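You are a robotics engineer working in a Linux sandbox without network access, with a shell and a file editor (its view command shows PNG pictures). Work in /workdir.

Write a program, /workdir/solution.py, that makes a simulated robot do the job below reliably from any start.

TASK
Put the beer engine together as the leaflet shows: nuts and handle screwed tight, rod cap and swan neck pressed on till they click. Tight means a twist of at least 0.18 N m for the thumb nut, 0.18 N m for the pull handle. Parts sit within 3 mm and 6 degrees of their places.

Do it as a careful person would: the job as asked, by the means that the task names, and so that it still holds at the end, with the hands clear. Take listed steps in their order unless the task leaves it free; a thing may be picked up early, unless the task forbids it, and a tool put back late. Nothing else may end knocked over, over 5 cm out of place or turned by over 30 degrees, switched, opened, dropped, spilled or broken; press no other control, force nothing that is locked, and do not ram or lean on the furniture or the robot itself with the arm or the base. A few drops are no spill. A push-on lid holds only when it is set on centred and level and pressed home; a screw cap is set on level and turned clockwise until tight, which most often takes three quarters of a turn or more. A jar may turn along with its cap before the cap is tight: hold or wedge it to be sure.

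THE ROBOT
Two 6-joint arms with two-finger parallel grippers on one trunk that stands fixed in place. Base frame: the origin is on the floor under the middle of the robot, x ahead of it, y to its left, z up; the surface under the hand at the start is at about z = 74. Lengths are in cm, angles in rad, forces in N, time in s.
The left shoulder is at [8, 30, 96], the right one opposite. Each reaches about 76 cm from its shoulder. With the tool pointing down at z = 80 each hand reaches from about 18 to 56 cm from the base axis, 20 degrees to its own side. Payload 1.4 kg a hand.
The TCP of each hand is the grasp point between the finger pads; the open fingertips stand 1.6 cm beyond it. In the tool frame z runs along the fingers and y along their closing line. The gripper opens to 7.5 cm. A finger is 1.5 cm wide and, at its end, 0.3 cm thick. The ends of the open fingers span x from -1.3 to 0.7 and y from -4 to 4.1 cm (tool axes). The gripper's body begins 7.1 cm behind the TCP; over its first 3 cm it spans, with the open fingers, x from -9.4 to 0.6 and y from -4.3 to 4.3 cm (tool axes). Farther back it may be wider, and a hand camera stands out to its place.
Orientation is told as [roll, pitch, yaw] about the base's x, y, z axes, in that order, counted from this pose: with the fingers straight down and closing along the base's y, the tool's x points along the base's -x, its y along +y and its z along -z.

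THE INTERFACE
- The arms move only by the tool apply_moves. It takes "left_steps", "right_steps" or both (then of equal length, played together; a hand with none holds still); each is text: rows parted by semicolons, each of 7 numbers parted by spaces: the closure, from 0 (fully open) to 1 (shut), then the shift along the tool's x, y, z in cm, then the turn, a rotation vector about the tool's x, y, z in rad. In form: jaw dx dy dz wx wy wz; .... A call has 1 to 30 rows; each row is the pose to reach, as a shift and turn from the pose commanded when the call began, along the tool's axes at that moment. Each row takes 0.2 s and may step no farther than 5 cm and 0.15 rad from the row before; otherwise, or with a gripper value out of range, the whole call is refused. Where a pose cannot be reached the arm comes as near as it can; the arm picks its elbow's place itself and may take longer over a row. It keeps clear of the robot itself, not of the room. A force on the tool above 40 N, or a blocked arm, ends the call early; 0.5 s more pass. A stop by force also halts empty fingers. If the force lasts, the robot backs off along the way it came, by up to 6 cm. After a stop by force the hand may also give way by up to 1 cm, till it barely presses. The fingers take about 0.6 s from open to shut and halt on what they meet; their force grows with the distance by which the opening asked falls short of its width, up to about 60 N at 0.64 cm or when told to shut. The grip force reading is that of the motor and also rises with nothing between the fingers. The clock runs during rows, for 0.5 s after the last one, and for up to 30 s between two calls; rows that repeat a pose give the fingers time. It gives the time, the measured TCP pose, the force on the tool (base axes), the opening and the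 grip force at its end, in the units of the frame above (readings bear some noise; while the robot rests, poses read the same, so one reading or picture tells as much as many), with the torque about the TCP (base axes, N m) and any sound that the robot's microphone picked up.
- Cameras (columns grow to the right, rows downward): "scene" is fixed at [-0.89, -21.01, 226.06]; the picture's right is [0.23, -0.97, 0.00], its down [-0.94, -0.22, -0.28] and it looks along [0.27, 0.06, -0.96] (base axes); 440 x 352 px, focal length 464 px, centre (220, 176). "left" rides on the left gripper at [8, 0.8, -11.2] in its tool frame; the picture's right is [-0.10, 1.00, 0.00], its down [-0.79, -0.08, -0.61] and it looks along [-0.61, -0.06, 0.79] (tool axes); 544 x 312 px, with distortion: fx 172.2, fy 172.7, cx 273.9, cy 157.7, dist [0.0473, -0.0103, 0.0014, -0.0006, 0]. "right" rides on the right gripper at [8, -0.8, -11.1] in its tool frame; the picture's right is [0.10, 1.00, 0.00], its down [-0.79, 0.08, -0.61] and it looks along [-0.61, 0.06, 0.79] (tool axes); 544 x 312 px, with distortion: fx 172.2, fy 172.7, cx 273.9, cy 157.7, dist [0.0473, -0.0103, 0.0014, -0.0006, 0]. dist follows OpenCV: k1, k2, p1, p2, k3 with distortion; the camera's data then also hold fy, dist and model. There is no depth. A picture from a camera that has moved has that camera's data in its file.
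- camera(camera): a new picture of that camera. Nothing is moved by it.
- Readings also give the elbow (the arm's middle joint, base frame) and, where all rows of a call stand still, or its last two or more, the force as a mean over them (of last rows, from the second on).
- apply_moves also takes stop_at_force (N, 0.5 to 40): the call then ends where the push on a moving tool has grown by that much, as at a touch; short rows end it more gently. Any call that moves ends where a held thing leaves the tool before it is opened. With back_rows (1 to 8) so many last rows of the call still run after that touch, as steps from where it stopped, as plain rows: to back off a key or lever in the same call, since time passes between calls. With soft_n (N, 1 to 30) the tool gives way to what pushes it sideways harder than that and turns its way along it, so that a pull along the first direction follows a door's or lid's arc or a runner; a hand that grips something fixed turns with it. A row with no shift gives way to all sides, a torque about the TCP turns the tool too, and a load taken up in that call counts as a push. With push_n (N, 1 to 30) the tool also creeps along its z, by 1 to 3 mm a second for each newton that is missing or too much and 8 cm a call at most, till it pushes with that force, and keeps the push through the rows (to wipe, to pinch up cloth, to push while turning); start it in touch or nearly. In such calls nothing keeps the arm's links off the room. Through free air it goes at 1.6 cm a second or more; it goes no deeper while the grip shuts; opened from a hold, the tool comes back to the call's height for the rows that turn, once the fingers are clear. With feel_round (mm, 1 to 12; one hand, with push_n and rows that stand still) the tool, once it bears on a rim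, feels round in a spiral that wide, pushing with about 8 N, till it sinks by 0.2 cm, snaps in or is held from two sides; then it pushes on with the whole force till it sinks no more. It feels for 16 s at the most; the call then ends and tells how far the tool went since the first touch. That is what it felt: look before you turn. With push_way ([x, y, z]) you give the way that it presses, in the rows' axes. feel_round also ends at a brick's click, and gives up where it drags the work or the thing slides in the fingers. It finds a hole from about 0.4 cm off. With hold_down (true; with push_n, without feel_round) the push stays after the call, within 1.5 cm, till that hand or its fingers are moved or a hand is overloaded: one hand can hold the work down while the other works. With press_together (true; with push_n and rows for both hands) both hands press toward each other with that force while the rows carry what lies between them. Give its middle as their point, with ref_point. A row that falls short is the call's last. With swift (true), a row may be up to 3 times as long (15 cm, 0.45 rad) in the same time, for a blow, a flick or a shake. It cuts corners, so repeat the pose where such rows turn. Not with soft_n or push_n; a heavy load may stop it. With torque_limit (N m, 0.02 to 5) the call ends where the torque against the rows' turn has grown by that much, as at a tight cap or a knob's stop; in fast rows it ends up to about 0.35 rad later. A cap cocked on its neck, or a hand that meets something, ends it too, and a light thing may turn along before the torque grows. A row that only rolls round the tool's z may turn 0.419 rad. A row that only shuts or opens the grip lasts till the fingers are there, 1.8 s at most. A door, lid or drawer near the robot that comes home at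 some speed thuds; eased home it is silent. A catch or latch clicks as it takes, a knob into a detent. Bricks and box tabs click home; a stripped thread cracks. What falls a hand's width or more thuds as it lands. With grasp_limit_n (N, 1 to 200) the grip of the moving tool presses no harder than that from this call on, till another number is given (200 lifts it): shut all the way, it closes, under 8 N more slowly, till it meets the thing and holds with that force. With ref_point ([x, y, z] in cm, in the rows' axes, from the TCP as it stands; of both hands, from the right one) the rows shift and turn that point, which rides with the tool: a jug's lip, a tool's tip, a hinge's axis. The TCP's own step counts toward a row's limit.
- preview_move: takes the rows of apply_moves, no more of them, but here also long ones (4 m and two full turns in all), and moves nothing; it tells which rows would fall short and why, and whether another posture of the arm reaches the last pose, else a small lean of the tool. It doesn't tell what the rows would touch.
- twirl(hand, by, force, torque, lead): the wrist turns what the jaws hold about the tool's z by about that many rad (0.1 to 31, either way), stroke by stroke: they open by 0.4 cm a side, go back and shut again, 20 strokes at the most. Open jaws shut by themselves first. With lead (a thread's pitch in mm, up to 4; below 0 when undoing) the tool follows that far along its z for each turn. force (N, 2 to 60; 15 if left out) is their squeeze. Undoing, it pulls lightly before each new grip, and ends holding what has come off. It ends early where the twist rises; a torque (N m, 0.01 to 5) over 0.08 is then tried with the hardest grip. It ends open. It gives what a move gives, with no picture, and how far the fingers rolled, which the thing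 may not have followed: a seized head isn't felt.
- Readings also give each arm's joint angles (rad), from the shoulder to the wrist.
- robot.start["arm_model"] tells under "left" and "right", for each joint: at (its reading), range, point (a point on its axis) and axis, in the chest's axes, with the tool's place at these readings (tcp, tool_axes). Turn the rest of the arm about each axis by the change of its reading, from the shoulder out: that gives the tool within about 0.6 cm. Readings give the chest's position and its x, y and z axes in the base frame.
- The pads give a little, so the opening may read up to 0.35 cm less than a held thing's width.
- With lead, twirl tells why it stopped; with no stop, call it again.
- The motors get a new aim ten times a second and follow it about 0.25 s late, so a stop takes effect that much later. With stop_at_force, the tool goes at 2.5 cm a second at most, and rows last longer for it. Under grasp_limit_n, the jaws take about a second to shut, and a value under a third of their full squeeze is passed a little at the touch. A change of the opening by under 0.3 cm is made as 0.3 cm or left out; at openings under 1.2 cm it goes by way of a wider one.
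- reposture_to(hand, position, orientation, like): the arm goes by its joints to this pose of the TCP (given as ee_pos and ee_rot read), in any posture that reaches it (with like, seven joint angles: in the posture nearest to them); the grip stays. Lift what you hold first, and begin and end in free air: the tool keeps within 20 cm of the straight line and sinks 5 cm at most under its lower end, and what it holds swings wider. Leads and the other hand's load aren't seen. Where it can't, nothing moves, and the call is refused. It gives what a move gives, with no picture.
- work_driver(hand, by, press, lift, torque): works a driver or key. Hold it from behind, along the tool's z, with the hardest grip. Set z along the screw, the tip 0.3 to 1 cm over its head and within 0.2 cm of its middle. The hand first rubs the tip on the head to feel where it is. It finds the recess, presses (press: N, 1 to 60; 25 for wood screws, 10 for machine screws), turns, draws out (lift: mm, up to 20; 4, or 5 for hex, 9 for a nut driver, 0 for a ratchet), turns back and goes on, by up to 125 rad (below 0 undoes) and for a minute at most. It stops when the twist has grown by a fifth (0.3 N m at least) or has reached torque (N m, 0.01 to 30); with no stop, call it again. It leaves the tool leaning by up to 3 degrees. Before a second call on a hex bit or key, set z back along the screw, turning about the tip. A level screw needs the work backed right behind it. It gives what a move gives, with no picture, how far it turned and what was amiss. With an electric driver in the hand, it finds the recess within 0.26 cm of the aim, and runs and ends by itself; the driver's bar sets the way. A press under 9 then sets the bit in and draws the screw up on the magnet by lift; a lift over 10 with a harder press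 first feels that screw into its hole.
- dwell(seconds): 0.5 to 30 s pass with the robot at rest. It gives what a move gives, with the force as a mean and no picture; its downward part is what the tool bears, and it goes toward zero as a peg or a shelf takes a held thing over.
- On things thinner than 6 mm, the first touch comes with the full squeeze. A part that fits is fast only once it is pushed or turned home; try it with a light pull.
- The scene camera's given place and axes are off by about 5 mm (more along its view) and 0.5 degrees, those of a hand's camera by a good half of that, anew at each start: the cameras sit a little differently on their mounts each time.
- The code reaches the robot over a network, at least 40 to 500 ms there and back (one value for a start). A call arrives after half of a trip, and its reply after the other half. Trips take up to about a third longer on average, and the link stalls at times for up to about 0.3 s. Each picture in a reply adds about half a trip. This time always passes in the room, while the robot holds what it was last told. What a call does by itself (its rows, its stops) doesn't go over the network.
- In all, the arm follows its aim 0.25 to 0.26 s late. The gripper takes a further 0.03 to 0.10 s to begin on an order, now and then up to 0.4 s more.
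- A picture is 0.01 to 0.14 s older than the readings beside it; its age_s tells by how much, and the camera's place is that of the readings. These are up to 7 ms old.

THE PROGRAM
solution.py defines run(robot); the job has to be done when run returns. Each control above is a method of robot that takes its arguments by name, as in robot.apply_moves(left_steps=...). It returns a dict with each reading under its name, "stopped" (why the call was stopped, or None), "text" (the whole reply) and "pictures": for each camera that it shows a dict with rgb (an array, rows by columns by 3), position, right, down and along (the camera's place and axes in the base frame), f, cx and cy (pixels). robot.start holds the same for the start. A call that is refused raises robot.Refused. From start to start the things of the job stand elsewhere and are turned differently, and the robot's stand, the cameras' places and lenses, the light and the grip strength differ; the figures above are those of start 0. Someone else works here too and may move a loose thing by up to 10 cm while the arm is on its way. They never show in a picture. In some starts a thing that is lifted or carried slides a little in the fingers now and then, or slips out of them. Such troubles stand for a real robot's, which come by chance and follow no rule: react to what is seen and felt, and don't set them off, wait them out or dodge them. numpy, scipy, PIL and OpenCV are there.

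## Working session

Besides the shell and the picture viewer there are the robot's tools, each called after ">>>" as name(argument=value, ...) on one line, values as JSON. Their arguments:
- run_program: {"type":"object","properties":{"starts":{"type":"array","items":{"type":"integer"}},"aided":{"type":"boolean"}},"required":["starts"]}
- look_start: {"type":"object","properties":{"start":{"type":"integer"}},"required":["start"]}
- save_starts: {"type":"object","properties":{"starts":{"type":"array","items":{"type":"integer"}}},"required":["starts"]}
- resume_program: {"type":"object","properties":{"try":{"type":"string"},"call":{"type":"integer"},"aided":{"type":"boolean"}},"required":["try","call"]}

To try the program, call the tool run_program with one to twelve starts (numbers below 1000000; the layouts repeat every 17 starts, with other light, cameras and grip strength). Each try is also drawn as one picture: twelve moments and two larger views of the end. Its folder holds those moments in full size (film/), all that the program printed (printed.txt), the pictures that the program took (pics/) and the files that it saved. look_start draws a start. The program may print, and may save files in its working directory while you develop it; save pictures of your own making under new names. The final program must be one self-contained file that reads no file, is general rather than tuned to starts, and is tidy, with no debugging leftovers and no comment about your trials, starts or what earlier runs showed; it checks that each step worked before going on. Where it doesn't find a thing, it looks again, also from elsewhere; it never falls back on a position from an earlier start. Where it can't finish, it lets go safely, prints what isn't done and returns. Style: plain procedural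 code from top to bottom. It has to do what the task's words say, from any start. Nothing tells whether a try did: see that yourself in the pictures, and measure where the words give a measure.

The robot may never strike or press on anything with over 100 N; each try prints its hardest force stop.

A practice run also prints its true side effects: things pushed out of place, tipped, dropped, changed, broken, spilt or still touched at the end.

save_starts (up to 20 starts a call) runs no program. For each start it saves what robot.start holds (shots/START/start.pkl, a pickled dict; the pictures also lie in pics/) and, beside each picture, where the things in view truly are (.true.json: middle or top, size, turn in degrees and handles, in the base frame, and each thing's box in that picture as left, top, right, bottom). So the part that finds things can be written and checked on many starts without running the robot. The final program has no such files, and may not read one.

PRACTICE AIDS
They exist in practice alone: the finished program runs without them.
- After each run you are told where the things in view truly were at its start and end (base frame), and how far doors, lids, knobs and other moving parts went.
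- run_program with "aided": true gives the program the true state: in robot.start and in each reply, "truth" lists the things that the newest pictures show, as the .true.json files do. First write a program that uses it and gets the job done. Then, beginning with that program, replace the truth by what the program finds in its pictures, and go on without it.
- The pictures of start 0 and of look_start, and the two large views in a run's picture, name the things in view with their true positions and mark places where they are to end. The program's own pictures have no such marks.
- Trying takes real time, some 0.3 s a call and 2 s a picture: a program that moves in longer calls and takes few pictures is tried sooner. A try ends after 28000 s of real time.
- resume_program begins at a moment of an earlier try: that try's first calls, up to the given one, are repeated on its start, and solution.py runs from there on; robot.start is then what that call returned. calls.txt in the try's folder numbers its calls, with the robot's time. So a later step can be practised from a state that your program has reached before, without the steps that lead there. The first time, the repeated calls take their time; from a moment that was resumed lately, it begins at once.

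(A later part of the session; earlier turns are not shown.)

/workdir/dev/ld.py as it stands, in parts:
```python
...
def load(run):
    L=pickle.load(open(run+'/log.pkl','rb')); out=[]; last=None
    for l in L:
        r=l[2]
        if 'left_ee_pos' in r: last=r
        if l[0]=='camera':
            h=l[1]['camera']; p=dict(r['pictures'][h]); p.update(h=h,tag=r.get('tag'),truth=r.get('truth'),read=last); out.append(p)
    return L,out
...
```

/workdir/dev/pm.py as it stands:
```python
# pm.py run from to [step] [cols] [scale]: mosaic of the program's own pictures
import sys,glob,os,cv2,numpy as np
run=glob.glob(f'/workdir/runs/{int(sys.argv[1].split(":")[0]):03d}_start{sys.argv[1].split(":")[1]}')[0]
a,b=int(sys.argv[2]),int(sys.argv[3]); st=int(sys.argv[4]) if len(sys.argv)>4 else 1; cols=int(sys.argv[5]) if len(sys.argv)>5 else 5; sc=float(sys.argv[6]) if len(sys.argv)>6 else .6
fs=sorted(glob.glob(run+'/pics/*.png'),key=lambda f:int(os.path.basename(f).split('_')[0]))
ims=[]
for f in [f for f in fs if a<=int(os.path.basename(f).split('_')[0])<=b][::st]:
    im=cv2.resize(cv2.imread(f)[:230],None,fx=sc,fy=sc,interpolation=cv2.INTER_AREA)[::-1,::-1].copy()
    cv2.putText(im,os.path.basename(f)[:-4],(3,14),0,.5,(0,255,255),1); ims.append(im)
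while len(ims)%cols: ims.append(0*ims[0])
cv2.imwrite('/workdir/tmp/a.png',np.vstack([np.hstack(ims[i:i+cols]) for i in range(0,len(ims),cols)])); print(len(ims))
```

>>> run_program(starts=[136,153,158,159,160,161,162,163,164,167,169,170], aided=false)

```text
start 136: the program ran to its end; ended at 2478 s after 1443 calls; force stops 0; side effects: none; picture: runs/068_start136/film.png
truly, at the start (base frame, cm): inlet poppet middle [52.8, 7.1, 75.3], turned 36.0 degrees; sealing ring middle [60.5, -37.6, 77.0], turned -125.0 degrees; pump cylinder middle [66.9, 21.0, 77.7], turned -22.0 degrees; piston middle [32.1, 18.8, 80.0], turned -102.0 degrees; cylinder head middle [29.5, -37.7, 75.3], turned -100.0 degrees; gland bush middle [55.7, 41.4, 75.1], turned 25.0 degrees; rocker arm middle [29.8, -51.0, 76.6], turned -107.0 degrees; pivot pin middle [55.0, -43.5, 76.8], turned -125.0 degrees; drip catcher middle [31.3, -2.8, 75.0], turned 122.0 degrees; pump clip middle [38.4, -53.3, 78.2], turned 77.0 degrees; thumb nut middle [40.7, 1.4, 74.8], turned -141.0 degrees; thumb nut middle [45.9, -5.9, 74.8], turned 58.0 degrees; rod cap middle [25.0, -20.3, 74.9], turned -51.0 degrees; swan neck middle [52.5, 17.8, 82.6], turned -96.0 degrees; pull handle middle [54.2, -50.3, 85.5], turned -125.0 degrees; parts block middle [48.8, 21.3, 75.0], turned -96.0 degrees
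truly, at the end (base frame, cm): sealing ring middle [56.9, -12.5, 76.4], turned 138.0 degrees; pump cylinder middle [57.1, -12.5, 80.4], turned -2.0 degrees; piston middle [57.1, -12.6, 83.8], turned -113.0 degrees; cylinder head middle [57.1, -11.1, 85.0], turned -90.0 degrees; gland bush middle [57.1, -12.6, 85.6], turned -5.0 degrees; rocker arm middle [57.1, -17.2, 90.2], turned -91.0 degrees; pivot pin middle [56.2, -21.0, 88.8], turned -90.0 degrees; drip catcher middle [57.0, -1.3, 77.2], turned 91.0 degrees; pump clip middle [56.3, -21.0, 94.2], turned -91.0 degrees; thumb nut middle [61.3, -12.5, 86.2], turned 161.0 degrees; thumb nut middle [52.7, -12.5, 86.2], turned 1.0 degrees; rod cap middle [57.1, -12.6, 89.6], turned -139.0 degrees; swan neck middle [57.1, -4.9, 93.0], turned -90.0 degrees; pull handle middle [57.0, -21.0, 100.7], turned -75.0 degrees; parts block middle [48.7, 21.3, 75.0], turned -96.0 degrees; peg board middle [57.0, -43.0, 75.7], turned -124.0 degrees
sealing ring: the sealing ring is not on its seat
cylinder head: the right arm stopped in row 5 (right hand): the held thing left the tool; the commanded pose is now the measured one
thumb nut: the right arm stopped in row 3 (right hand): the held thing left the tool; the commanded pose is now the measured one
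thumb nut: the right arm stopped in row 3 (right hand): the held thing left the tool; the commanded pose is now the measured one
pump clip: the right arm stopped in row 9 (right hand): the held thing left the tool; the commanded pose is now the measured one
pump clip: the pump clip is not on its seat
pump clip: no grip brings the pump clip to its place
pull handle: the right arm cannot reach
The beer engine is put together.

start 153: the program ran to its end; ended at 1869 s after 1041 calls; force stops 0; side effects: none; picture: runs/068_start153/film.png
truly, at the start (base frame, cm): inlet poppet middle [52.8, 7.1, 75.3], turned 36.0 degrees; sealing ring middle [60.5, -37.6, 77.0], turned -125.0 degrees; pump cylinder middle [66.9, 21.0, 77.7], turned -22.0 degrees; piston middle [32.1, 18.8, 80.0], turned -102.0 degrees; cylinder head middle [29.5, -37.7, 75.3], turned -100.0 degrees; gland bush middle [55.7, 41.4, 75.1], turned 25.0 degrees; rocker arm middle [29.8, -51.0, 76.6], turned -107.0 degrees; pivot pin middle [55.0, -43.5, 76.8], turned -125.0 degrees; drip catcher middle [31.3, -2.8, 75.0], turned 122.0 degrees; pump clip middle [38.4, -53.3, 78.2], turned 77.0 degrees; thumb nut middle [40.7, 1.4, 74.8], turned -141.0 degrees; thumb nut middle [45.9, -5.9, 74.8], turned 58.0 degrees; rod cap middle [25.0, -20.3, 74.9], turned -51.0 degrees; swan neck middle [52.5, 17.8, 82.6], turned -96.0 degrees; pull handle middle [54.2, -50.3, 85.5], turned -125.0 degrees; parts block middle [48.8, 21.3, 75.0], turned -96.0 degrees
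truly, at the end (base frame, cm): sealing ring middle [57.0, -12.6, 76.4], turned 143.0 degrees; pump cylinder middle [57.1, -12.5, 80.4], turned 1.0 degrees; piston middle [57.1, -12.5, 83.8], turned -107.0 degrees; cylinder head middle [57.1, -11.0, 85.0], turned -91.0 degrees; gland bush middle [57.1, -12.5, 85.5], turned -7.0 degrees; rocker arm middle [57.1, -17.2, 90.2], turned -91.0 degrees; pivot pin middle [56.3, -20.9, 88.8], turned -90.0 degrees; drip catcher middle [57.0, -1.3, 77.2], turned 91.0 degrees; pump clip middle [56.3, -20.9, 94.2], turned -92.0 degrees; thumb nut middle [52.7, -12.5, 86.2], turned -178.0 degrees; thumb nut middle [61.3, -12.5, 86.2], turned 60.0 degrees; rod cap middle [57.1, -12.5, 89.6], turned -129.0 degrees; swan neck middle [57.0, -4.8, 93.0], turned -88.0 degrees; pull handle middle [57.0, -20.9, 100.7], turned -94.0 degrees; parts block middle [48.7, 21.3, 75.0], turned -96.0 degrees; peg board middle [56.9, -43.0, 75.7], turned -125.0 degrees
pump cylinder: the pump cylinder is not on its seat
The beer engine is put together.

start 158: the program ran to its end; ended at 1837 s after 1071 calls; force stops 0; side effects: none; picture: runs/068_start158/film.png
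truly, at the start (base frame, cm): inlet poppet middle [34.6, 32.0, 75.3], turned -150.0 degrees; sealing ring middle [53.2, -22.8, 77.0], turned -83.0 degrees; pump cylinder middle [45.4, 48.0, 77.7], turned 94.0 degrees; piston middle [45.9, 37.2, 80.0], turned 25.0 degrees; cylinder head middle [33.9, -25.6, 75.3], turned -54.0 degrees; gland bush middle [52.0, 0.1, 75.1], turned -137.0 degrees; rocker arm middle [35.0, -41.5, 76.6], turned 103.0 degrees; pivot pin middle [53.1, -30.9, 76.8], turned -83.0 degrees; drip catcher middle [41.9, 9.8, 75.0], turned -145.0 degrees; pump clip middle [63.4, -49.1, 78.2], turned 178.0 degrees; thumb nut middle [50.3, 18.5, 74.8], turned 160.0 degrees; thumb nut middle [48.7, -5.1, 74.8], turned -178.0 degrees; rod cap middle [34.9, -2.0, 74.9], turned 148.0 degrees; swan neck middle [64.9, 29.4, 82.6], turned -108.0 degrees; pull handle middle [57.0, -36.4, 85.5], turned -83.0 degrees; parts block middle [62.1, 33.6, 75.0], turned -108.0 degrees
truly, at the end (base frame, cm): sealing ring middle [62.0, -2.5, 76.4], turned -82.0 degrees; pump cylinder middle [62.0, -2.6, 80.4], turned 84.0 degrees; piston middle [62.1, -2.5, 83.8], turned -118.0 degrees; cylinder head middle [62.1, -1.1, 85.0], turned -90.0 degrees; gland bush middle [62.1, -2.6, 85.5], turned -159.0 degrees; rocker arm middle [62.1, -7.3, 90.2], turned -91.0 degrees; pivot pin middle [61.3, -11.1, 88.8], turned -90.0 degrees; drip catcher middle [61.9, 8.6, 77.2], turned 90.0 degrees; pump clip middle [61.3, -11.1, 94.2], turned -92.0 degrees; thumb nut middle [57.7, -2.5, 86.2], turned 100.0 degrees; thumb nut middle [66.3, -2.5, 86.2], turned -145.0 degrees; rod cap middle [62.2, -2.5, 89.6], turned 103.0 degrees; swan neck middle [62.1, 5.2, 93.0], turned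 -90.0 degrees; pull handle middle [62.0, -11.1, 100.7], turned -36.0 degrees; peg board middle [54.2, -29.3, 75.7], turned -82.0 degrees
The beer engine is put together.

start 159: the program ran to its end; ended at 1858 s after 1111 calls; force stops 0; side effects: none; picture: runs/068_start159/film.png
truly, at the start (base frame, cm): inlet poppet middle [65.1, 40.8, 75.3], turned 28.0 degrees; sealing ring middle [52.4, -19.3, 77.0], turned -55.0 degrees; pump cylinder middle [36.1, 49.0, 77.7], turned -24.0 degrees; piston middle [28.8, 26.4, 80.0], turned 87.0 degrees; cylinder head middle [32.9, -6.9, 75.3], turned 49.0 degrees; gland bush middle [67.7, 34.6, 75.1], turned 156.0 degrees; rocker arm middle [34.2, -34.6, 76.6], turned -40.0 degrees; pivot pin middle [56.0, -26.6, 76.8], turned -55.0 degrees; drip catcher middle [39.1, 21.5, 75.0], turned 24.0 degrees; pump clip middle [29.8, -21.8, 78.2], turned 9.0 degrees; thumb nut middle [48.0, 11.8, 74.8], turned 3.0 degrees; thumb nut middle [46.8, -4.0, 74.8], turned 9.0 degrees; rod cap middle [30.3, 35.9, 74.9], turned -85.0 degrees; swan neck middle [54.3, 39.1, 82.6], turned -92.0 degrees; pull handle middle [62.1, -29.6, 85.5], turned -55.0 degrees; peg board middle [56.2, -24.6, 75.7], turned -55.0 degrees
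truly, at the end (base frame, cm): sealing ring middle [57.0, 7.5, 76.4], turned -67.0 degrees; pump cylinder middle [57.0, 7.4, 80.4], turned -23.0 degrees; piston middle [57.1, 7.4, 83.8], turned 126.0 degrees; cylinder head middle [57.0, 8.9, 85.0], turned -90.0 degrees; gland bush middle [57.1, 7.4, 85.5], turned 135.0 degrees; rocker arm middle [57.1, 2.7, 90.2], turned -91.0 degrees; pivot pin middle [56.3, -1.1, 88.8], turned -90.0 degrees; drip catcher middle [57.0, 18.6, 77.2], turned -90.0 degrees; pump clip middle [56.3, -1.1, 94.2], turned -91.0 degrees; thumb nut middle [52.7, 7.5, 86.2], turned -16.0 degrees; thumb nut middle [61.3, 7.5, 86.2], turned 80.0 degrees; rod cap middle [57.1, 7.4, 89.6], turned -106.0 degrees; swan neck middle [57.0, 15.2, 93.0], turned -89.0 degrees; pull handle middle [57.0, -1.1, 100.7], turned -9.0 degrees; parts block middle [50.4, 42.4, 75.0], turned -92.0 degrees
swan neck: the swan neck points past the drip catcher
swan neck: the right arm cannot reach
swan neck: the right arm cannot reach
swan neck: the swan neck sits badly in the hand
The beer engine is put together.

start 160: the program ran to its end; ended at 1814 s after 1022 calls; force stops 0; side effects: none; picture: runs/068_start160/film.png
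truly, at the start (base frame, cm): inlet poppet middle [37.8, 40.2, 75.3], turned -104.0 degrees; sealing ring middle [48.2, -24.5, 77.0], turned -95.0 degrees; pump cylinder middle [35.3, 23.3, 77.7], turned 136.0 degrees; piston middle [45.3, 15.7, 80.0], turned -88.0 degrees; cylinder head middle [32.5, -9.8, 75.3], turned 156.0 degrees; gland bush middle [44.4, 48.8, 75.1], turned 139.0 degrees; rocker arm middle [65.4, -22.9, 76.6], turned -81.0 degrees; pivot pin middle [46.3, -32.3, 76.8], turned -95.0 degrees; drip catcher middle [29.1, 9.4, 75.0], turned -64.0 degrees; pump clip middle [34.9, -53.5, 78.2], turned 164.0 degrees; thumb nut middle [46.4, 3.2, 74.8], turned -93.0 degrees; thumb nut middle [28.3, -24.7, 74.8], turned -75.0 degrees; rod cap middle [42.2, -1.5, 74.9], turned -59.0 degrees; swan neck middle [55.0, 29.9, 82.6], turned -92.0 degrees; pull handle middle [49.0, -38.6, 85.5], turned -95.0 degrees; parts block middle [51.1, 33.1, 75.0], turned -92.0 degrees
truly, at the end (base frame, cm): sealing ring middle [57.0, -2.5, 76.4], turned -76.0 degrees; pump cylinder middle [57.0, -2.4, 80.4], turned 53.0 degrees; piston middle [57.1, -2.5, 83.8], turned -103.0 degrees; cylinder head middle [57.0, -0.9, 85.0], turned -90.0 degrees; gland bush middle [57.1, -2.5, 85.5], turned 45.0 degrees; rocker arm middle [57.1, -7.2, 90.2], turned -91.0 degrees; pivot pin middle [56.3, -11.0, 88.8], turned -90.0 degrees; drip catcher middle [57.0, 8.7, 77.2], turned -90.0 degrees; pump clip middle [56.3, -11.0, 94.2], turned -91.0 degrees; thumb nut middle [61.3, -2.5, 86.2], turned 160.0 degrees; thumb nut middle [52.7, -2.5, 86.2], turned -45.0 degrees; rod cap middle [57.1, -2.5, 89.6], turned -74.0 degrees; swan neck middle [57.0, 5.3, 93.0], turned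 -89.0 degrees; pull handle middle [57.0, -11.0, 100.7], turned -61.0 degrees; peg board middle [47.7, -30.9, 75.7], turned -94.0 degrees; parts block middle [51.1, 33.2, 75.0], turned -92.0 degrees
The beer engine is put together.

start 161: the program ran to its end; ended at 1945 s after 1190 calls; force stops 0; side effects: none; picture: runs/068_start161/film.png
truly, at the start (base frame, cm): inlet poppet middle [41.2, 31.5, 75.3], turned -63.0 degrees; sealing ring middle [69.8, -13.8, 77.0], turned -104.0 degrees; pump cylinder middle [39.3, 54.7, 77.7], turned -103.0 degrees; piston middle [37.8, 38.0, 80.0], turned -56.0 degrees; cylinder head middle [35.7, -5.7, 75.3], turned 20.0 degrees; gland bush middle [49.1, 27.3, 75.1], turned -81.0 degrees; rocker arm middle [49.6, -39.3, 76.6], turned 94.0 degrees; pivot pin middle [66.7, -21.3, 76.8], turned -104.0 degrees; drip catcher middle [45.6, 16.7, 75.0], turned -52.0 degrees; pump clip middle [49.6, -22.6, 78.2], turned -96.0 degrees; thumb nut middle [32.0, 7.4, 74.8], turned 165.0 degrees; thumb nut middle [34.5, 16.6, 74.8], turned 49.0 degrees; rod cap middle [30.8, 30.9, 74.9], turned -82.0 degrees; swan neck middle [67.0, 41.1, 82.6], turned -91.0 degrees; pull handle middle [68.3, -27.9, 85.5], turned -104.0 degrees; peg board middle [68.2, -20.1, 75.7], turned -104.0 degrees
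truly, at the end (base frame, cm): sealing ring middle [62.1, 7.5, 76.4], turned -69.0 degrees; pump cylinder middle [62.1, 7.4, 80.4], turned -112.0 degrees; piston middle [62.1, 7.4, 83.8], turned -158.0 degrees; cylinder head middle [62.0, 9.0, 85.0], turned -90.0 degrees; gland bush middle [62.1, 7.4, 85.6], turned -105.0 degrees; rocker arm middle [62.1, 2.7, 90.2], turned -92.0 degrees; pivot pin middle [61.2, -1.1, 88.8], turned -90.0 degrees; drip catcher middle [62.0, 18.7, 77.2], turned -91.0 degrees; pump clip middle [61.3, -1.1, 94.2], turned -91.0 degrees; thumb nut middle [57.7, 7.5, 86.2], turned -117.0 degrees; thumb nut middle [66.3, 7.5, 86.2], turned 170.0 degrees; rod cap middle [62.2, 7.4, 89.6], turned 158.0 degrees; swan neck middle [62.2, 15.2, 93.0], turned -92.0 degrees; pull handle middle [62.0, -1.1, 100.7], turned -58.0 degrees
rocker arm: the rocker arm does not go home
rocker arm: the rocker arm does not go home
The beer engine is put together.

start 162: the program ran to its end; ended at 2269 s after 1232 calls; force stops 0; side effects: none; picture: runs/068_start162/film.png
truly, at the start (base frame, cm): inlet poppet middle [41.8, 34.7, 75.3], turned 56.0 degrees; sealing ring middle [54.5, -23.8, 77.0], turned -109.0 degrees; pump cylinder middle [45.7, 47.1, 77.7], turned -100.0 degrees; piston middle [35.9, 24.6, 80.0], turned -174.0 degrees; cylinder head middle [34.4, -21.4, 75.3], turned 64.0 degrees; gland bush middle [52.2, 8.4, 75.1], turned -81.0 degrees; rocker arm middle [32.6, -36.9, 76.6], turned 105.0 degrees; pivot pin middle [50.8, -31.0, 76.8], turned -109.0 degrees; drip catcher middle [44.6, 11.4, 75.0], turned 104.0 degrees; pump clip middle [61.0, -53.8, 78.2], turned -145.0 degrees; thumb nut middle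 [75.2, -20.8, 74.8], turned -41.0 degrees; thumb nut middle [47.8, -10.6, 74.8], turned -122.0 degrees; rod cap middle [39.2, 1.9, 74.9], turned -37.0 degrees; swan neck middle [63.2, 30.1, 82.6], turned -85.0 degrees; pull handle middle [51.9, -37.7, 85.5], turned -109.0 degrees; parts block middle [59.0, 32.8, 75.0], turned -85.0 degrees
truly, at the end (base frame, cm): sealing ring middle [62.0, -2.5, 76.4], turned 172.0 degrees; pump cylinder middle [62.0, -2.5, 80.4], turned 171.0 degrees; piston middle [62.1, -2.6, 83.8], turned 96.0 degrees; cylinder head middle [62.0, -1.1, 85.0], turned -90.0 degrees; gland bush middle [62.1, -2.6, 85.5], turned -86.0 degrees; rocker arm middle [62.1, -7.3, 90.2], turned -91.0 degrees; pivot pin middle [61.3, -11.0, 88.8], turned -90.0 degrees; drip catcher middle [61.9, 8.8, 77.2], turned 90.0 degrees; pump clip middle [61.3, -11.0, 94.2], turned -91.0 degrees; thumb nut middle [57.7, -2.5, 86.2], turned 54.0 degrees; thumb nut middle [66.3, -2.5, 86.2], turned -60.0 degrees; rod cap middle [62.1, -2.6, 89.6], turned -7.0 degrees; swan neck middle [62.1, 5.2, 93.0], turned -91.0 degrees; pull handle middle [62.0, -11.0, 100.7], turned -99.0 degrees; peg board middle [52.5, -30.0, 75.7], turned -109.0 degrees
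pump cylinder: the pump cylinder is not where it was
rocker arm: the right arm stopped in row 7 (right hand): the held thing left the tool; the commanded pose is now the measured one
The beer engine is put together.

start 163: the program ran to its end; ended at 2006 s after 1104 calls; force stops 0; side effects: none; picture: runs/068_start163/film.png
truly, at the start (base frame, cm): inlet poppet middle [32.8, 37.0, 75.3], turned -163.0 degrees; sealing ring middle [50.1, -18.8, 77.0], turned -89.0 degrees; pump cylinder middle [50.3, 55.2, 77.7], turned 121.0 degrees; piston middle [29.2, 50.8, 80.0], turned -133.0 degrees; cylinder head middle [40.0, -0.2, 75.3], turned 104.0 degrees; gland bush middle [40.7, 20.2, 75.1], turned -178.0 degrees; rocker arm middle [76.8, -21.1, 76.6], turned 105.0 degrees; pivot pin middle [49.0, -26.8, 76.8], turned -89.0 degrees; drip catcher middle [29.0, 20.1, 75.0], turned 92.0 degrees; pump clip middle [31.0, -40.0, 78.2], turned -123.0 degrees; thumb nut middle [31.8, -17.5, 74.8], turned 23.0 degrees; thumb nut middle [44.9, -9.8, 74.8], turned 87.0 degrees; rod cap middle [32.7, -22.9, 74.9], turned 39.0 degrees; swan neck middle [49.9, 32.0, 82.6], turned -106.0 degrees; pull handle middle [52.3, -32.8, 85.5], turned -89.0 degrees; parts block middle [46.9, 36.0, 75.0], turned -106.0 degrees
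truly, at the end (base frame, cm): sealing ring middle [57.0, 2.5, 76.4], turned -104.0 degrees; pump cylinder middle [57.0, 2.4, 80.4], turned 96.0 degrees; piston middle [57.1, 2.5, 83.8], turned 104.0 degrees; cylinder head middle [57.0, 4.0, 85.0], turned -90.0 degrees; gland bush middle [57.1, 2.4, 85.5], turned -161.0 degrees; rocker arm middle [57.1, -2.2, 90.2], turned -91.0 degrees; pivot pin middle [56.3, -6.0, 88.8], turned -89.0 degrees; drip catcher middle [56.9, 13.6, 77.2], turned 90.0 degrees; pump clip middle [56.3, -6.0, 94.2], turned -92.0 degrees; thumb nut middle [52.7, 2.5, 86.2], turned -44.0 degrees; thumb nut middle [61.3, 2.5, 86.2], turned 169.0 degrees; rod cap middle [57.1, 2.5, 89.6], turned 140.0 degrees; swan neck middle [57.0, 10.2, 93.0], turned -90.0 degrees; pull handle middle [57.0, -6.0, 100.7], turned -19.0 degrees; parts block middle [46.9, 36.1, 75.0], turned -106.0 degrees; peg board middle [50.2, -25.3, 75.7], turned -89.0 degrees
The beer engine is put together.

start 164: the program ran to its end; ended at 1790 s after 1072 calls; force stops 0; side effects: none; picture: runs/068_start164/film.png
truly, at the start (base frame, cm): inlet poppet middle [47.4, 39.9, 75.2], turned 163.0 degrees; sealing ring middle [49.6, -36.9, 77.0], turned -89.0 degrees; pump cylinder middle [35.6, 37.9, 77.7], turned -57.0 degrees; piston middle [45.1, 7.2, 80.0], turned 28.0 degrees; cylinder head middle [34.4, -29.7, 75.3], turned -85.0 degrees; gland bush middle [25.3, 3.8, 75.1], turned 131.0 degrees; rocker arm middle [30.2, -44.6, 76.6], turned -140.0 degrees; pivot pin middle [48.5, -44.9, 76.8], turned -89.0 degrees; drip catcher middle [34.1, -2.0, 75.0], turned -122.0 degrees; pump clip middle [75.8, -43.3, 78.2], turned -34.0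 degrees; thumb nut middle [36.1, 15.5, 74.8], turned 95.0 degrees; thumb nut middle [27.2, -11.1, 74.8], turned -122.0 degrees; rod cap middle [36.4, 7.9, 74.9], turned -144.0 degrees; swan neck middle [53.0, 22.7, 82.6], turned -95.0 degrees; pull handle middle [51.8, -50.9, 85.5], turned -89.0 degrees; parts block middle [49.3, 26.1, 75.0], turned -95.0 degrees
truly, at the end (base frame, cm): sealing ring middle [57.0, -12.5, 76.4], turned -59.0 degrees; pump cylinder middle [57.0, -12.5, 80.4], turned -37.0 degrees; piston middle [57.1, -12.5, 83.8], turned 47.0 degrees; cylinder head middle [57.0, -11.1, 85.0], turned -90.0 degrees; gland bush middle [57.1, -12.5, 85.5], turned 45.0 degrees; rocker arm middle [57.1, -17.1, 90.2], turned -91.0 degrees; pivot pin middle [56.3, -20.9, 88.8], turned -90.0 degrees; drip catcher middle [56.9, -1.4, 77.2], turned -90.0 degrees; pump clip middle [56.3, -20.9, 94.2], turned -92.0 degrees; thumb nut middle [52.7, -12.5, 86.2], turned 22.0 degrees; thumb nut middle [61.3, -12.5, 86.2], turned 167.0 degrees; rod cap middle [57.1, -12.5, 89.6], turned 170.0 degrees; swan neck middle [57.0, -4.8, 93.0], turned -89.0 degrees; pull handle middle [57.0, -20.9, 100.7], turned -44.0 degrees; peg board middle [49.7, -43.4, 75.7], turned -89.0 degrees; parts block middle [49.2, 26.2, 75.0], turned -95.0 degrees
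pivot pin: the right arm stopped in row 4 (right hand): the held thing left the tool; the commanded pose is now the measured one
The beer engine is put together.

start 167: the program ran to its end; ended at 1889 s after 1170 calls; force stops 0; side effects: none; picture: runs/068_start167/film.png
truly, at the start (base frame, cm): inlet poppet middle [39.7, 56.8, 75.3], turned -155.0 degrees; sealing ring middle [55.0, -15.0, 77.0], turned -90.0 degrees; pump cylinder middle [41.0, 24.8, 77.7], turned -67.0 degrees; piston middle [50.3, 8.4, 80.0], turned -162.0 degrees; cylinder head middle [37.0, -16.3, 75.3], turned -76.0 degrees; gland bush middle [38.2, 44.9, 75.1], turned 177.0 degrees; rocker arm middle [37.8, -32.7, 76.6], turned 179.0 degrees; pivot pin middle [53.8, -23.0, 76.8], turned -90.0 degrees; drip catcher middle [35.9, 35.5, 75.0], turned -127.0 degrees; pump clip middle [75.4, -33.7, 78.2], turned -42.0 degrees; thumb nut middle [35.0, 15.2, 74.8], turned -8.0 degrees; thumb nut middle [42.6, 14.9, 74.8], turned 56.0 degrees; rod cap middle [33.7, 7.3, 74.9], turned -64.0 degrees; swan neck middle [69.8, 43.5, 82.6], turned -78.0 degrees; pull handle middle [57.0, -29.0, 85.5], turned -90.0 degrees; peg board middle [55.0, -21.5, 75.7], turned -90.0 degrees
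truly, at the end (base frame, cm): sealing ring middle [62.0, 7.5, 76.4], turned -91.0 degrees; pump cylinder middle [62.1, 7.5, 80.4], turned -17.0 degrees; piston middle [62.1, 7.5, 83.8], turned -140.0 degrees; cylinder head middle [62.1, 8.9, 85.0], turned -90.0 degrees; gland bush middle [62.1, 7.5, 85.5], turned 85.0 degrees; rocker arm middle [62.1, 2.7, 90.2], turned -91.0 degrees; pivot pin middle [61.2, -1.1, 88.8], turned -90.0 degrees; drip catcher middle [61.9, 18.7, 77.2], turned 90.0 degrees; pump clip middle [61.3, -1.1, 94.2], turned -91.0 degrees; thumb nut middle [66.3, 7.5, 86.2], turned -20.0 degrees; thumb nut middle [57.7, 7.5, 86.2], turned 24.0 degrees; rod cap middle [62.1, 7.5, 89.6], turned 17.0 degrees; swan neck middle [62.0, 15.1, 93.0], turned -89.0 degrees; pull handle middle [62.0, -1.1, 100.7], turned -51.0 degrees
drip catcher: the drip catcher is not on its seat
The beer engine is put together.

start 169: the program ran to its end; ended at 1607 s after 1027 calls; force stops 0; side effects: none; picture: runs/068_start169/film.png
truly, at the start (base frame, cm): inlet poppet middle [54.3, 43.8, 75.3], turned 41.0 degrees; sealing ring middle [60.3, -38.0, 77.0], turned -98.0 degrees; pump cylinder middle [37.7, 20.8, 77.7], turned 8.0 degrees; piston middle [49.4, -8.2, 80.0], turned -15.0 degrees; cylinder head middle [38.3, -24.5, 75.3], turned 70.0 degrees; gland bush middle [32.9, 11.7, 75.1], turned -1.0 degrees; rocker arm middle [32.9, -53.8, 76.6], turned 99.0 degrees; pivot pin middle [58.0, -45.7, 76.8], turned -98.0 degrees; drip catcher middle [37.8, -5.2, 75.0], turned 114.0 degrees; pump clip middle [41.7, -54.5, 78.2], turned 73.0 degrees; thumb nut middle [52.9, -27.4, 74.8], turned 152.0 degrees; thumb nut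 middle [33.1, -42.6, 74.8], turned -104.0 degrees; rod cap middle [48.3, -17.6, 74.9], turned -97.0 degrees; swan neck middle [55.3, 15.8, 82.6], turned -96.0 degrees; pull handle middle [60.2, -52.1, 85.5], turned -98.0 degrees; parts block middle [51.7, 19.3, 75.0], turned -96.0 degrees
truly, at the end (base frame, cm): sealing ring middle [62.0, -12.5, 76.4], turned -173.0 degrees; pump cylinder middle [62.0, -12.6, 80.4], turned -49.0 degrees; piston middle [62.0, -12.5, 83.8], turned 18.0 degrees; cylinder head middle [62.0, -11.0, 85.0], turned -90.0 degrees; gland bush middle [62.0, -12.5, 85.7], turned -70.0 degrees; rocker arm middle [62.0, -17.3, 90.2], turned -90.0 degrees; pivot pin middle [61.3, -21.0, 88.8], turned -90.0 degrees; drip catcher middle [61.9, -1.3, 77.2], turned 90.0 degrees; pump clip middle [61.3, -21.0, 94.2], turned -90.0 degrees; thumb nut middle [66.3, -12.5, 86.2], turned -175.0 degrees; thumb nut middle [57.7, -12.5, 86.2], turned 13.0 degrees; rod cap middle [62.0, -12.5, 89.6], turned -105.0 degrees; swan neck middle [62.0, -4.8, 93.0], turned -90.0 degrees; pull handle middle [62.0, -21.0, 100.7], turned -59.0 degrees; parts block middle [51.6, 19.3, 75.0], turned -97.0 degrees
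The beer engine is put together.

start 170: the program ran to its end; ended at 1816 s after 1022 calls; force stops 0; side effects: none; picture: runs/068_start170/film.png
truly, at the start (base frame, cm): inlet poppet middle [52.8, 7.1, 75.3], turned 36.0 degrees; sealing ring middle [60.5, -37.6, 77.0], turned -125.0 degrees; pump cylinder middle [66.9, 21.0, 77.7], turned -22.0 degrees; piston middle [32.1, 18.8, 80.0], turned -102.0 degrees; cylinder head middle [29.5, -37.7, 75.3], turned -100.0 degrees; gland bush middle [55.7, 41.4, 75.1], turned 25.0 degrees; rocker arm middle [29.8, -51.0, 76.6], turned -107.0 degrees; pivot pin middle [55.0, -43.5, 76.8], turned -125.0 degrees; drip catcher middle [31.3, -2.8, 75.0], turned 122.0 degrees; pump clip middle [38.4, -53.3, 78.2], turned 77.0 degrees; thumb nut middle [40.7, 1.4, 74.8], turned -141.0 degrees; thumb nut middle [45.9, -5.9, 74.8], turned 58.0 degrees; rod cap middle [25.0, -20.3, 74.9], turned -51.0 degrees; swan neck middle [52.5, 17.8, 82.6], turned -96.0 degrees; pull handle middle [54.2, -50.3, 85.5], turned -125.0 degrees; parts block middle [48.8, 21.3, 75.0], turned -96.0 degrees
truly, at the end (base frame, cm): sealing ring middle [57.1, -12.5, 76.4], turned 145.0 degrees; pump cylinder middle [57.1, -12.5, 80.4], turned -30.0 degrees; piston middle [57.1, -12.6, 83.8], turned -114.0 degrees; cylinder head middle [57.1, -11.1, 85.0], turned -90.0 degrees; gland bush middle [57.1, -12.6, 85.5], turned -7.0 degrees; rocker arm middle [57.1, -17.3, 90.2], turned -91.0 degrees; pivot pin middle [56.3, -21.1, 88.8], turned -90.0 degrees; drip catcher middle [57.0, -1.2, 77.2], turned 90.0 degrees; pump clip middle [56.3, -21.1, 94.2], turned -91.0 degrees; thumb nut middle [52.7, -12.5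, 86.2], turned -178.0 degrees; thumb nut middle [61.3, -12.5, 86.2], turned 58.0 degrees; rod cap middle [57.1, -12.6, 89.6], turned -140.0 degrees; swan neck middle [57.0, -4.8, 93.0], turned -88.0 degrees; pull handle middle [57.0, -21.1, 100.7], turned -72.0 degrees; parts block middle [48.7, 21.3, 75.0], turned -95.0 degrees; peg board middle [56.9, -43.0, 75.7], turned -125.0 degrees
pump cylinder: the pump cylinder is not where it was
The beer engine is put together.
```

```bash
cd /workdir && md5sum solution.py runs/068_start170/solution.py && grep -n -i -E "pickle|open\(|imwrite|\"truth\"|DEV\b" solution.py | head -3; python3 - <<'EOF'
import glob,os,cv2,json,numpy as np
def tile(f,focus,half,n=160):
    j=json.load(open(f[:-4]+'.json')); C=np.array([j[k] for k in ('right','down','along')]); eye=np.array(j['position'])
    d=focus-eye; D=np.linalg.norm(d); d/=D; r=np.cross(d,[0,0,1]); r/=np.linalg.norm(r); dn=np.cross(d,r)
    g=np.linspace(-half,half,n); P=(focus+g[None,:,None]*r+g[:,None,None]*dn-eye)@C.T
    if P[...,2].min()<1 or D>24: return None
    uv=cv2.projectPoints(P.reshape(-1,3),np.zeros(3),np.zeros(3),np.array([[j['f'],0,j['cx']],[0,j['fy'],j['cy']],[0,0,1.]]),np.array(j['dist'],float))[0].reshape(n,n,2).astype('f4')
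    if not (8<uv[n//2,n//2,0]<536 and 8<uv[n//2,n//2,1]<200): return None
    im=cv2.remap(cv2.imread(f),uv,None,cv2.INTER_CUBIC); im=(255*(im/255.)**.8).astype('u1'); cv2.putText(im,f.split('start')[1][:3]+' '+os.path.basename(f)[:5],(3,14),0,.45,(0,255,255),1); return im
boss={136:(57,-12.5),153:(57,-12.5),158:(62,-2.5),159:(57,7.5),160:(57,-2.5),161:(62,7.5),162:(62,-2.5),163:(57,2.5),164:(57,-12.5),167:(62,7.5),169:(62,-12.5),170:(57,-12.5)}
cols=[]
for s,b in boss.items():
    fs=sorted(glob.glob(f'runs/068_start{s}/pics/*t.png'),key=lambda f:int(os.path.basename(f).split('_')[0]))
    lo,hi=(110,230) if s==136 else (75,150)
    ts=[t for t in (tile(f,np.array([*b,78.]),4.5,125) for f in fs[lo:hi]) if t is not None]
    cols.append(np.vstack([ts[i] for i in np.linspace(0,len(ts)-1,7).astype(int)]))
cv2.imwrite('tmp/a.png',np.hstack(cols))
cols=[]
for s in (158,159,161,162,167):
    fs=sorted(glob.glob(f'runs/068_start{s}/film/*.png')); ims=[cv2.resize(cv2.imread(f),(320,256)) for f in (fs[0],fs[2],fs[-1])]
    cv2.putText(ims[0],str(s),(3,16),0,.6,(0,255,255),2); cols.append(np.vstack(ims))
cv2.imwrite('tmp/a1.png',np.hstack(cols))
EOF
```

```text
e45845982ca6c00f61d0c3b9a9007620  solution.py
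e45845982ca6c00f61d0c3b9a9007620  runs/068_start170/solution.py
```

View /workdir/tmp/a.png

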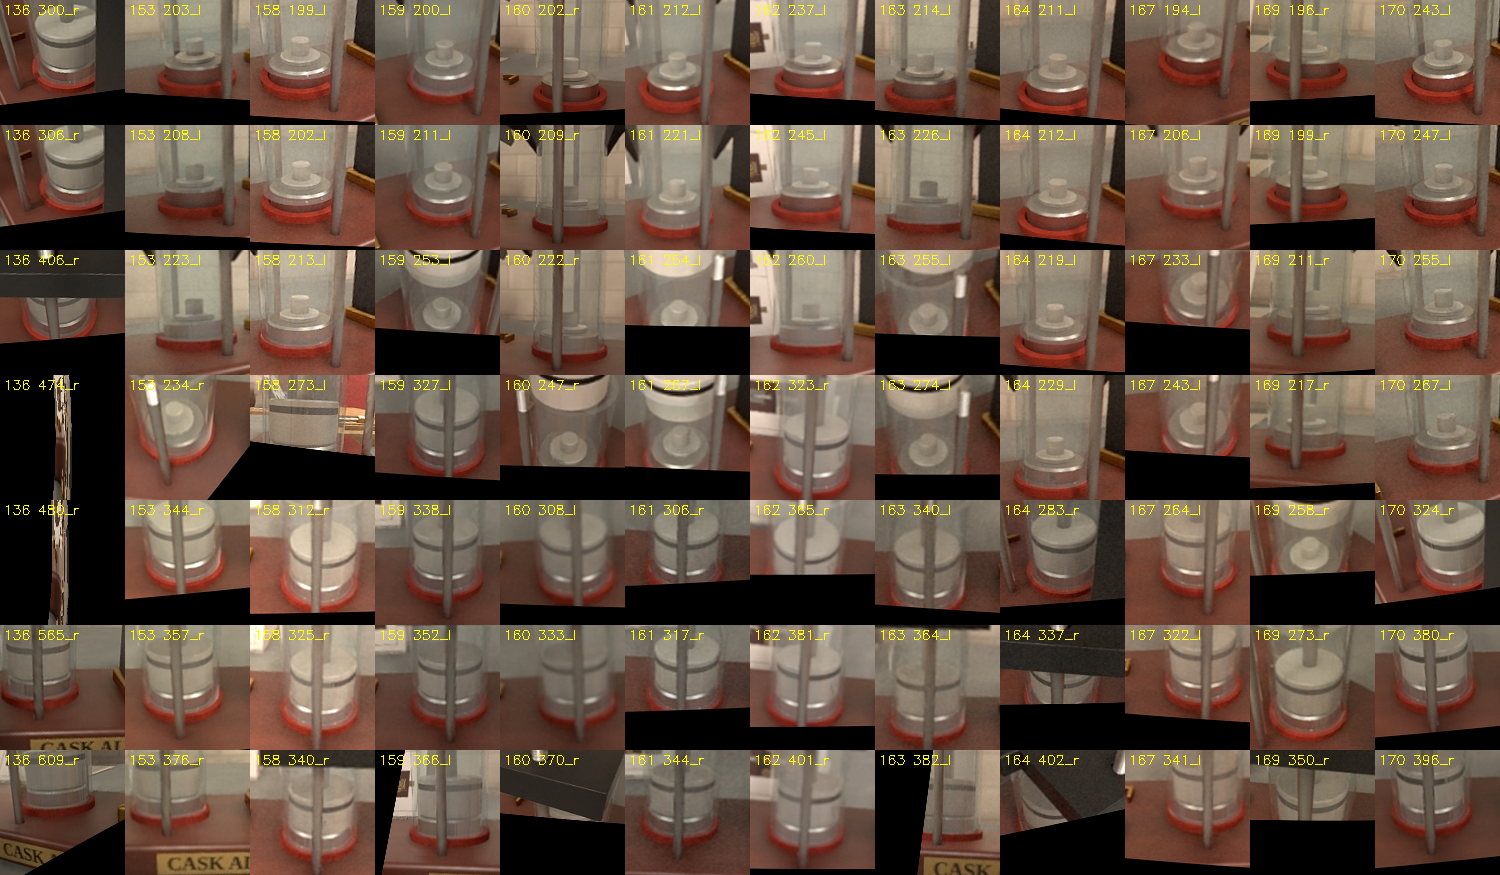

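View /workdir/tmp/a1.png

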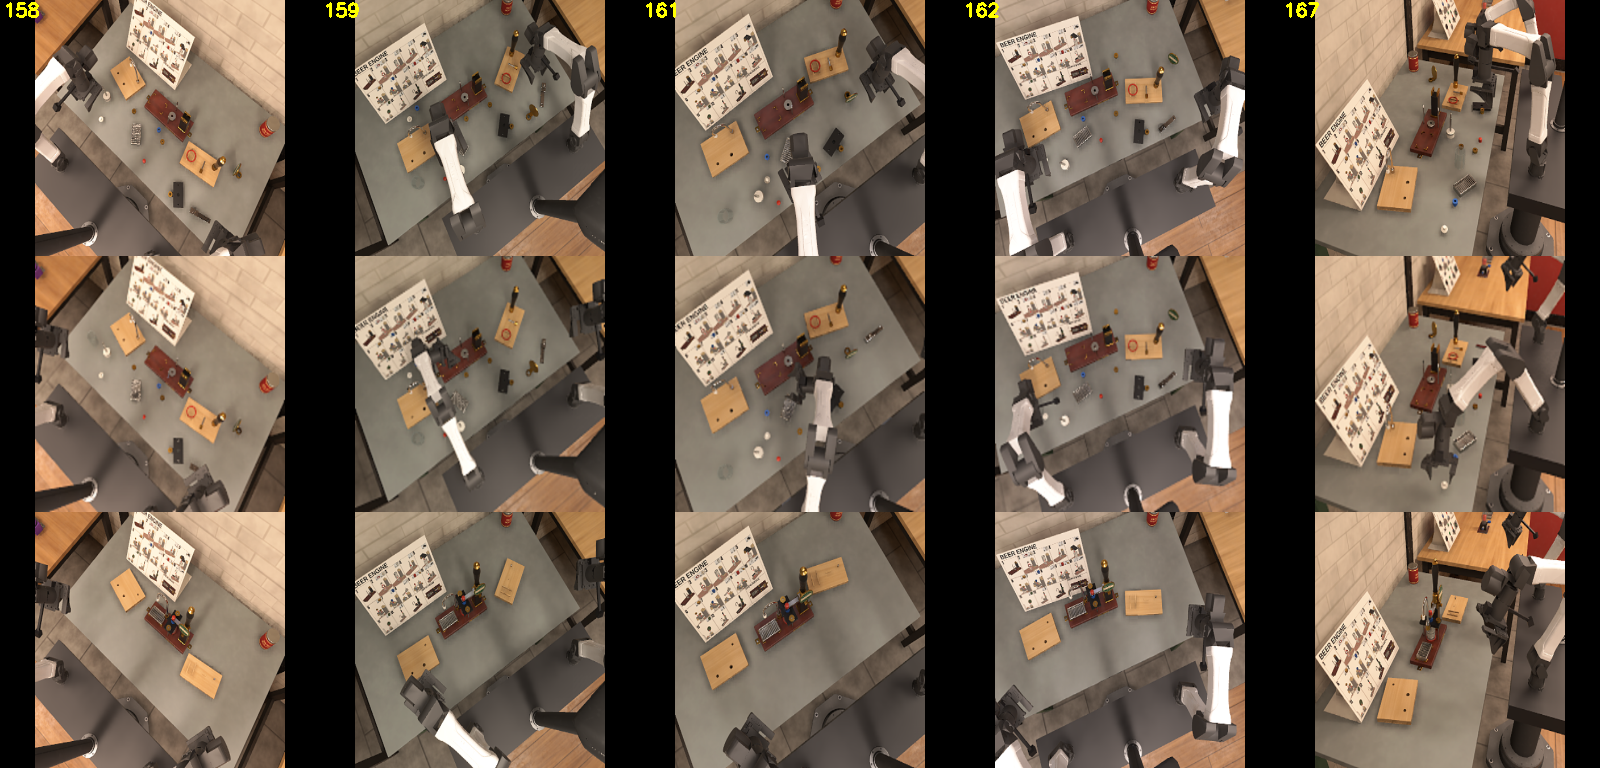

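```bash
cd /workdir && python3 dev/pm.py 68:136 215 262 4 3 0.8
```

```text
6
```

View /workdir/tmp/a.png

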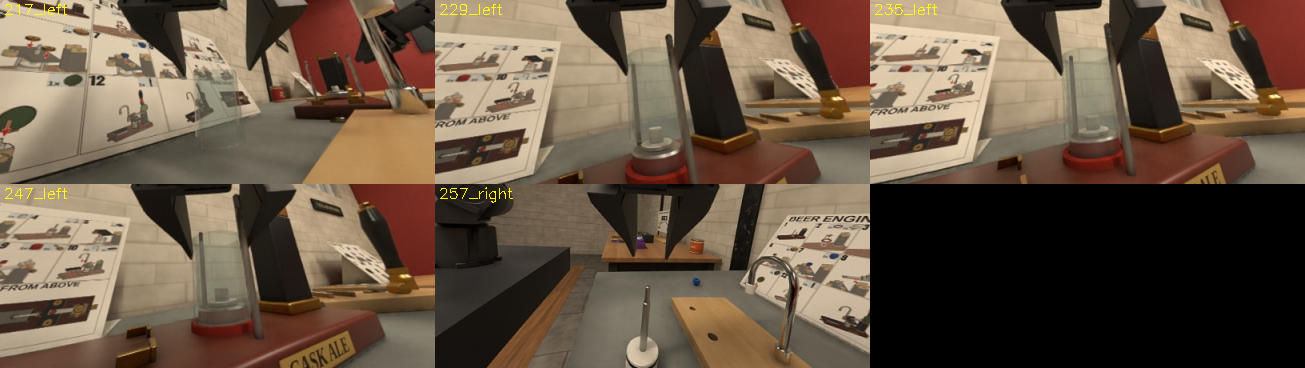

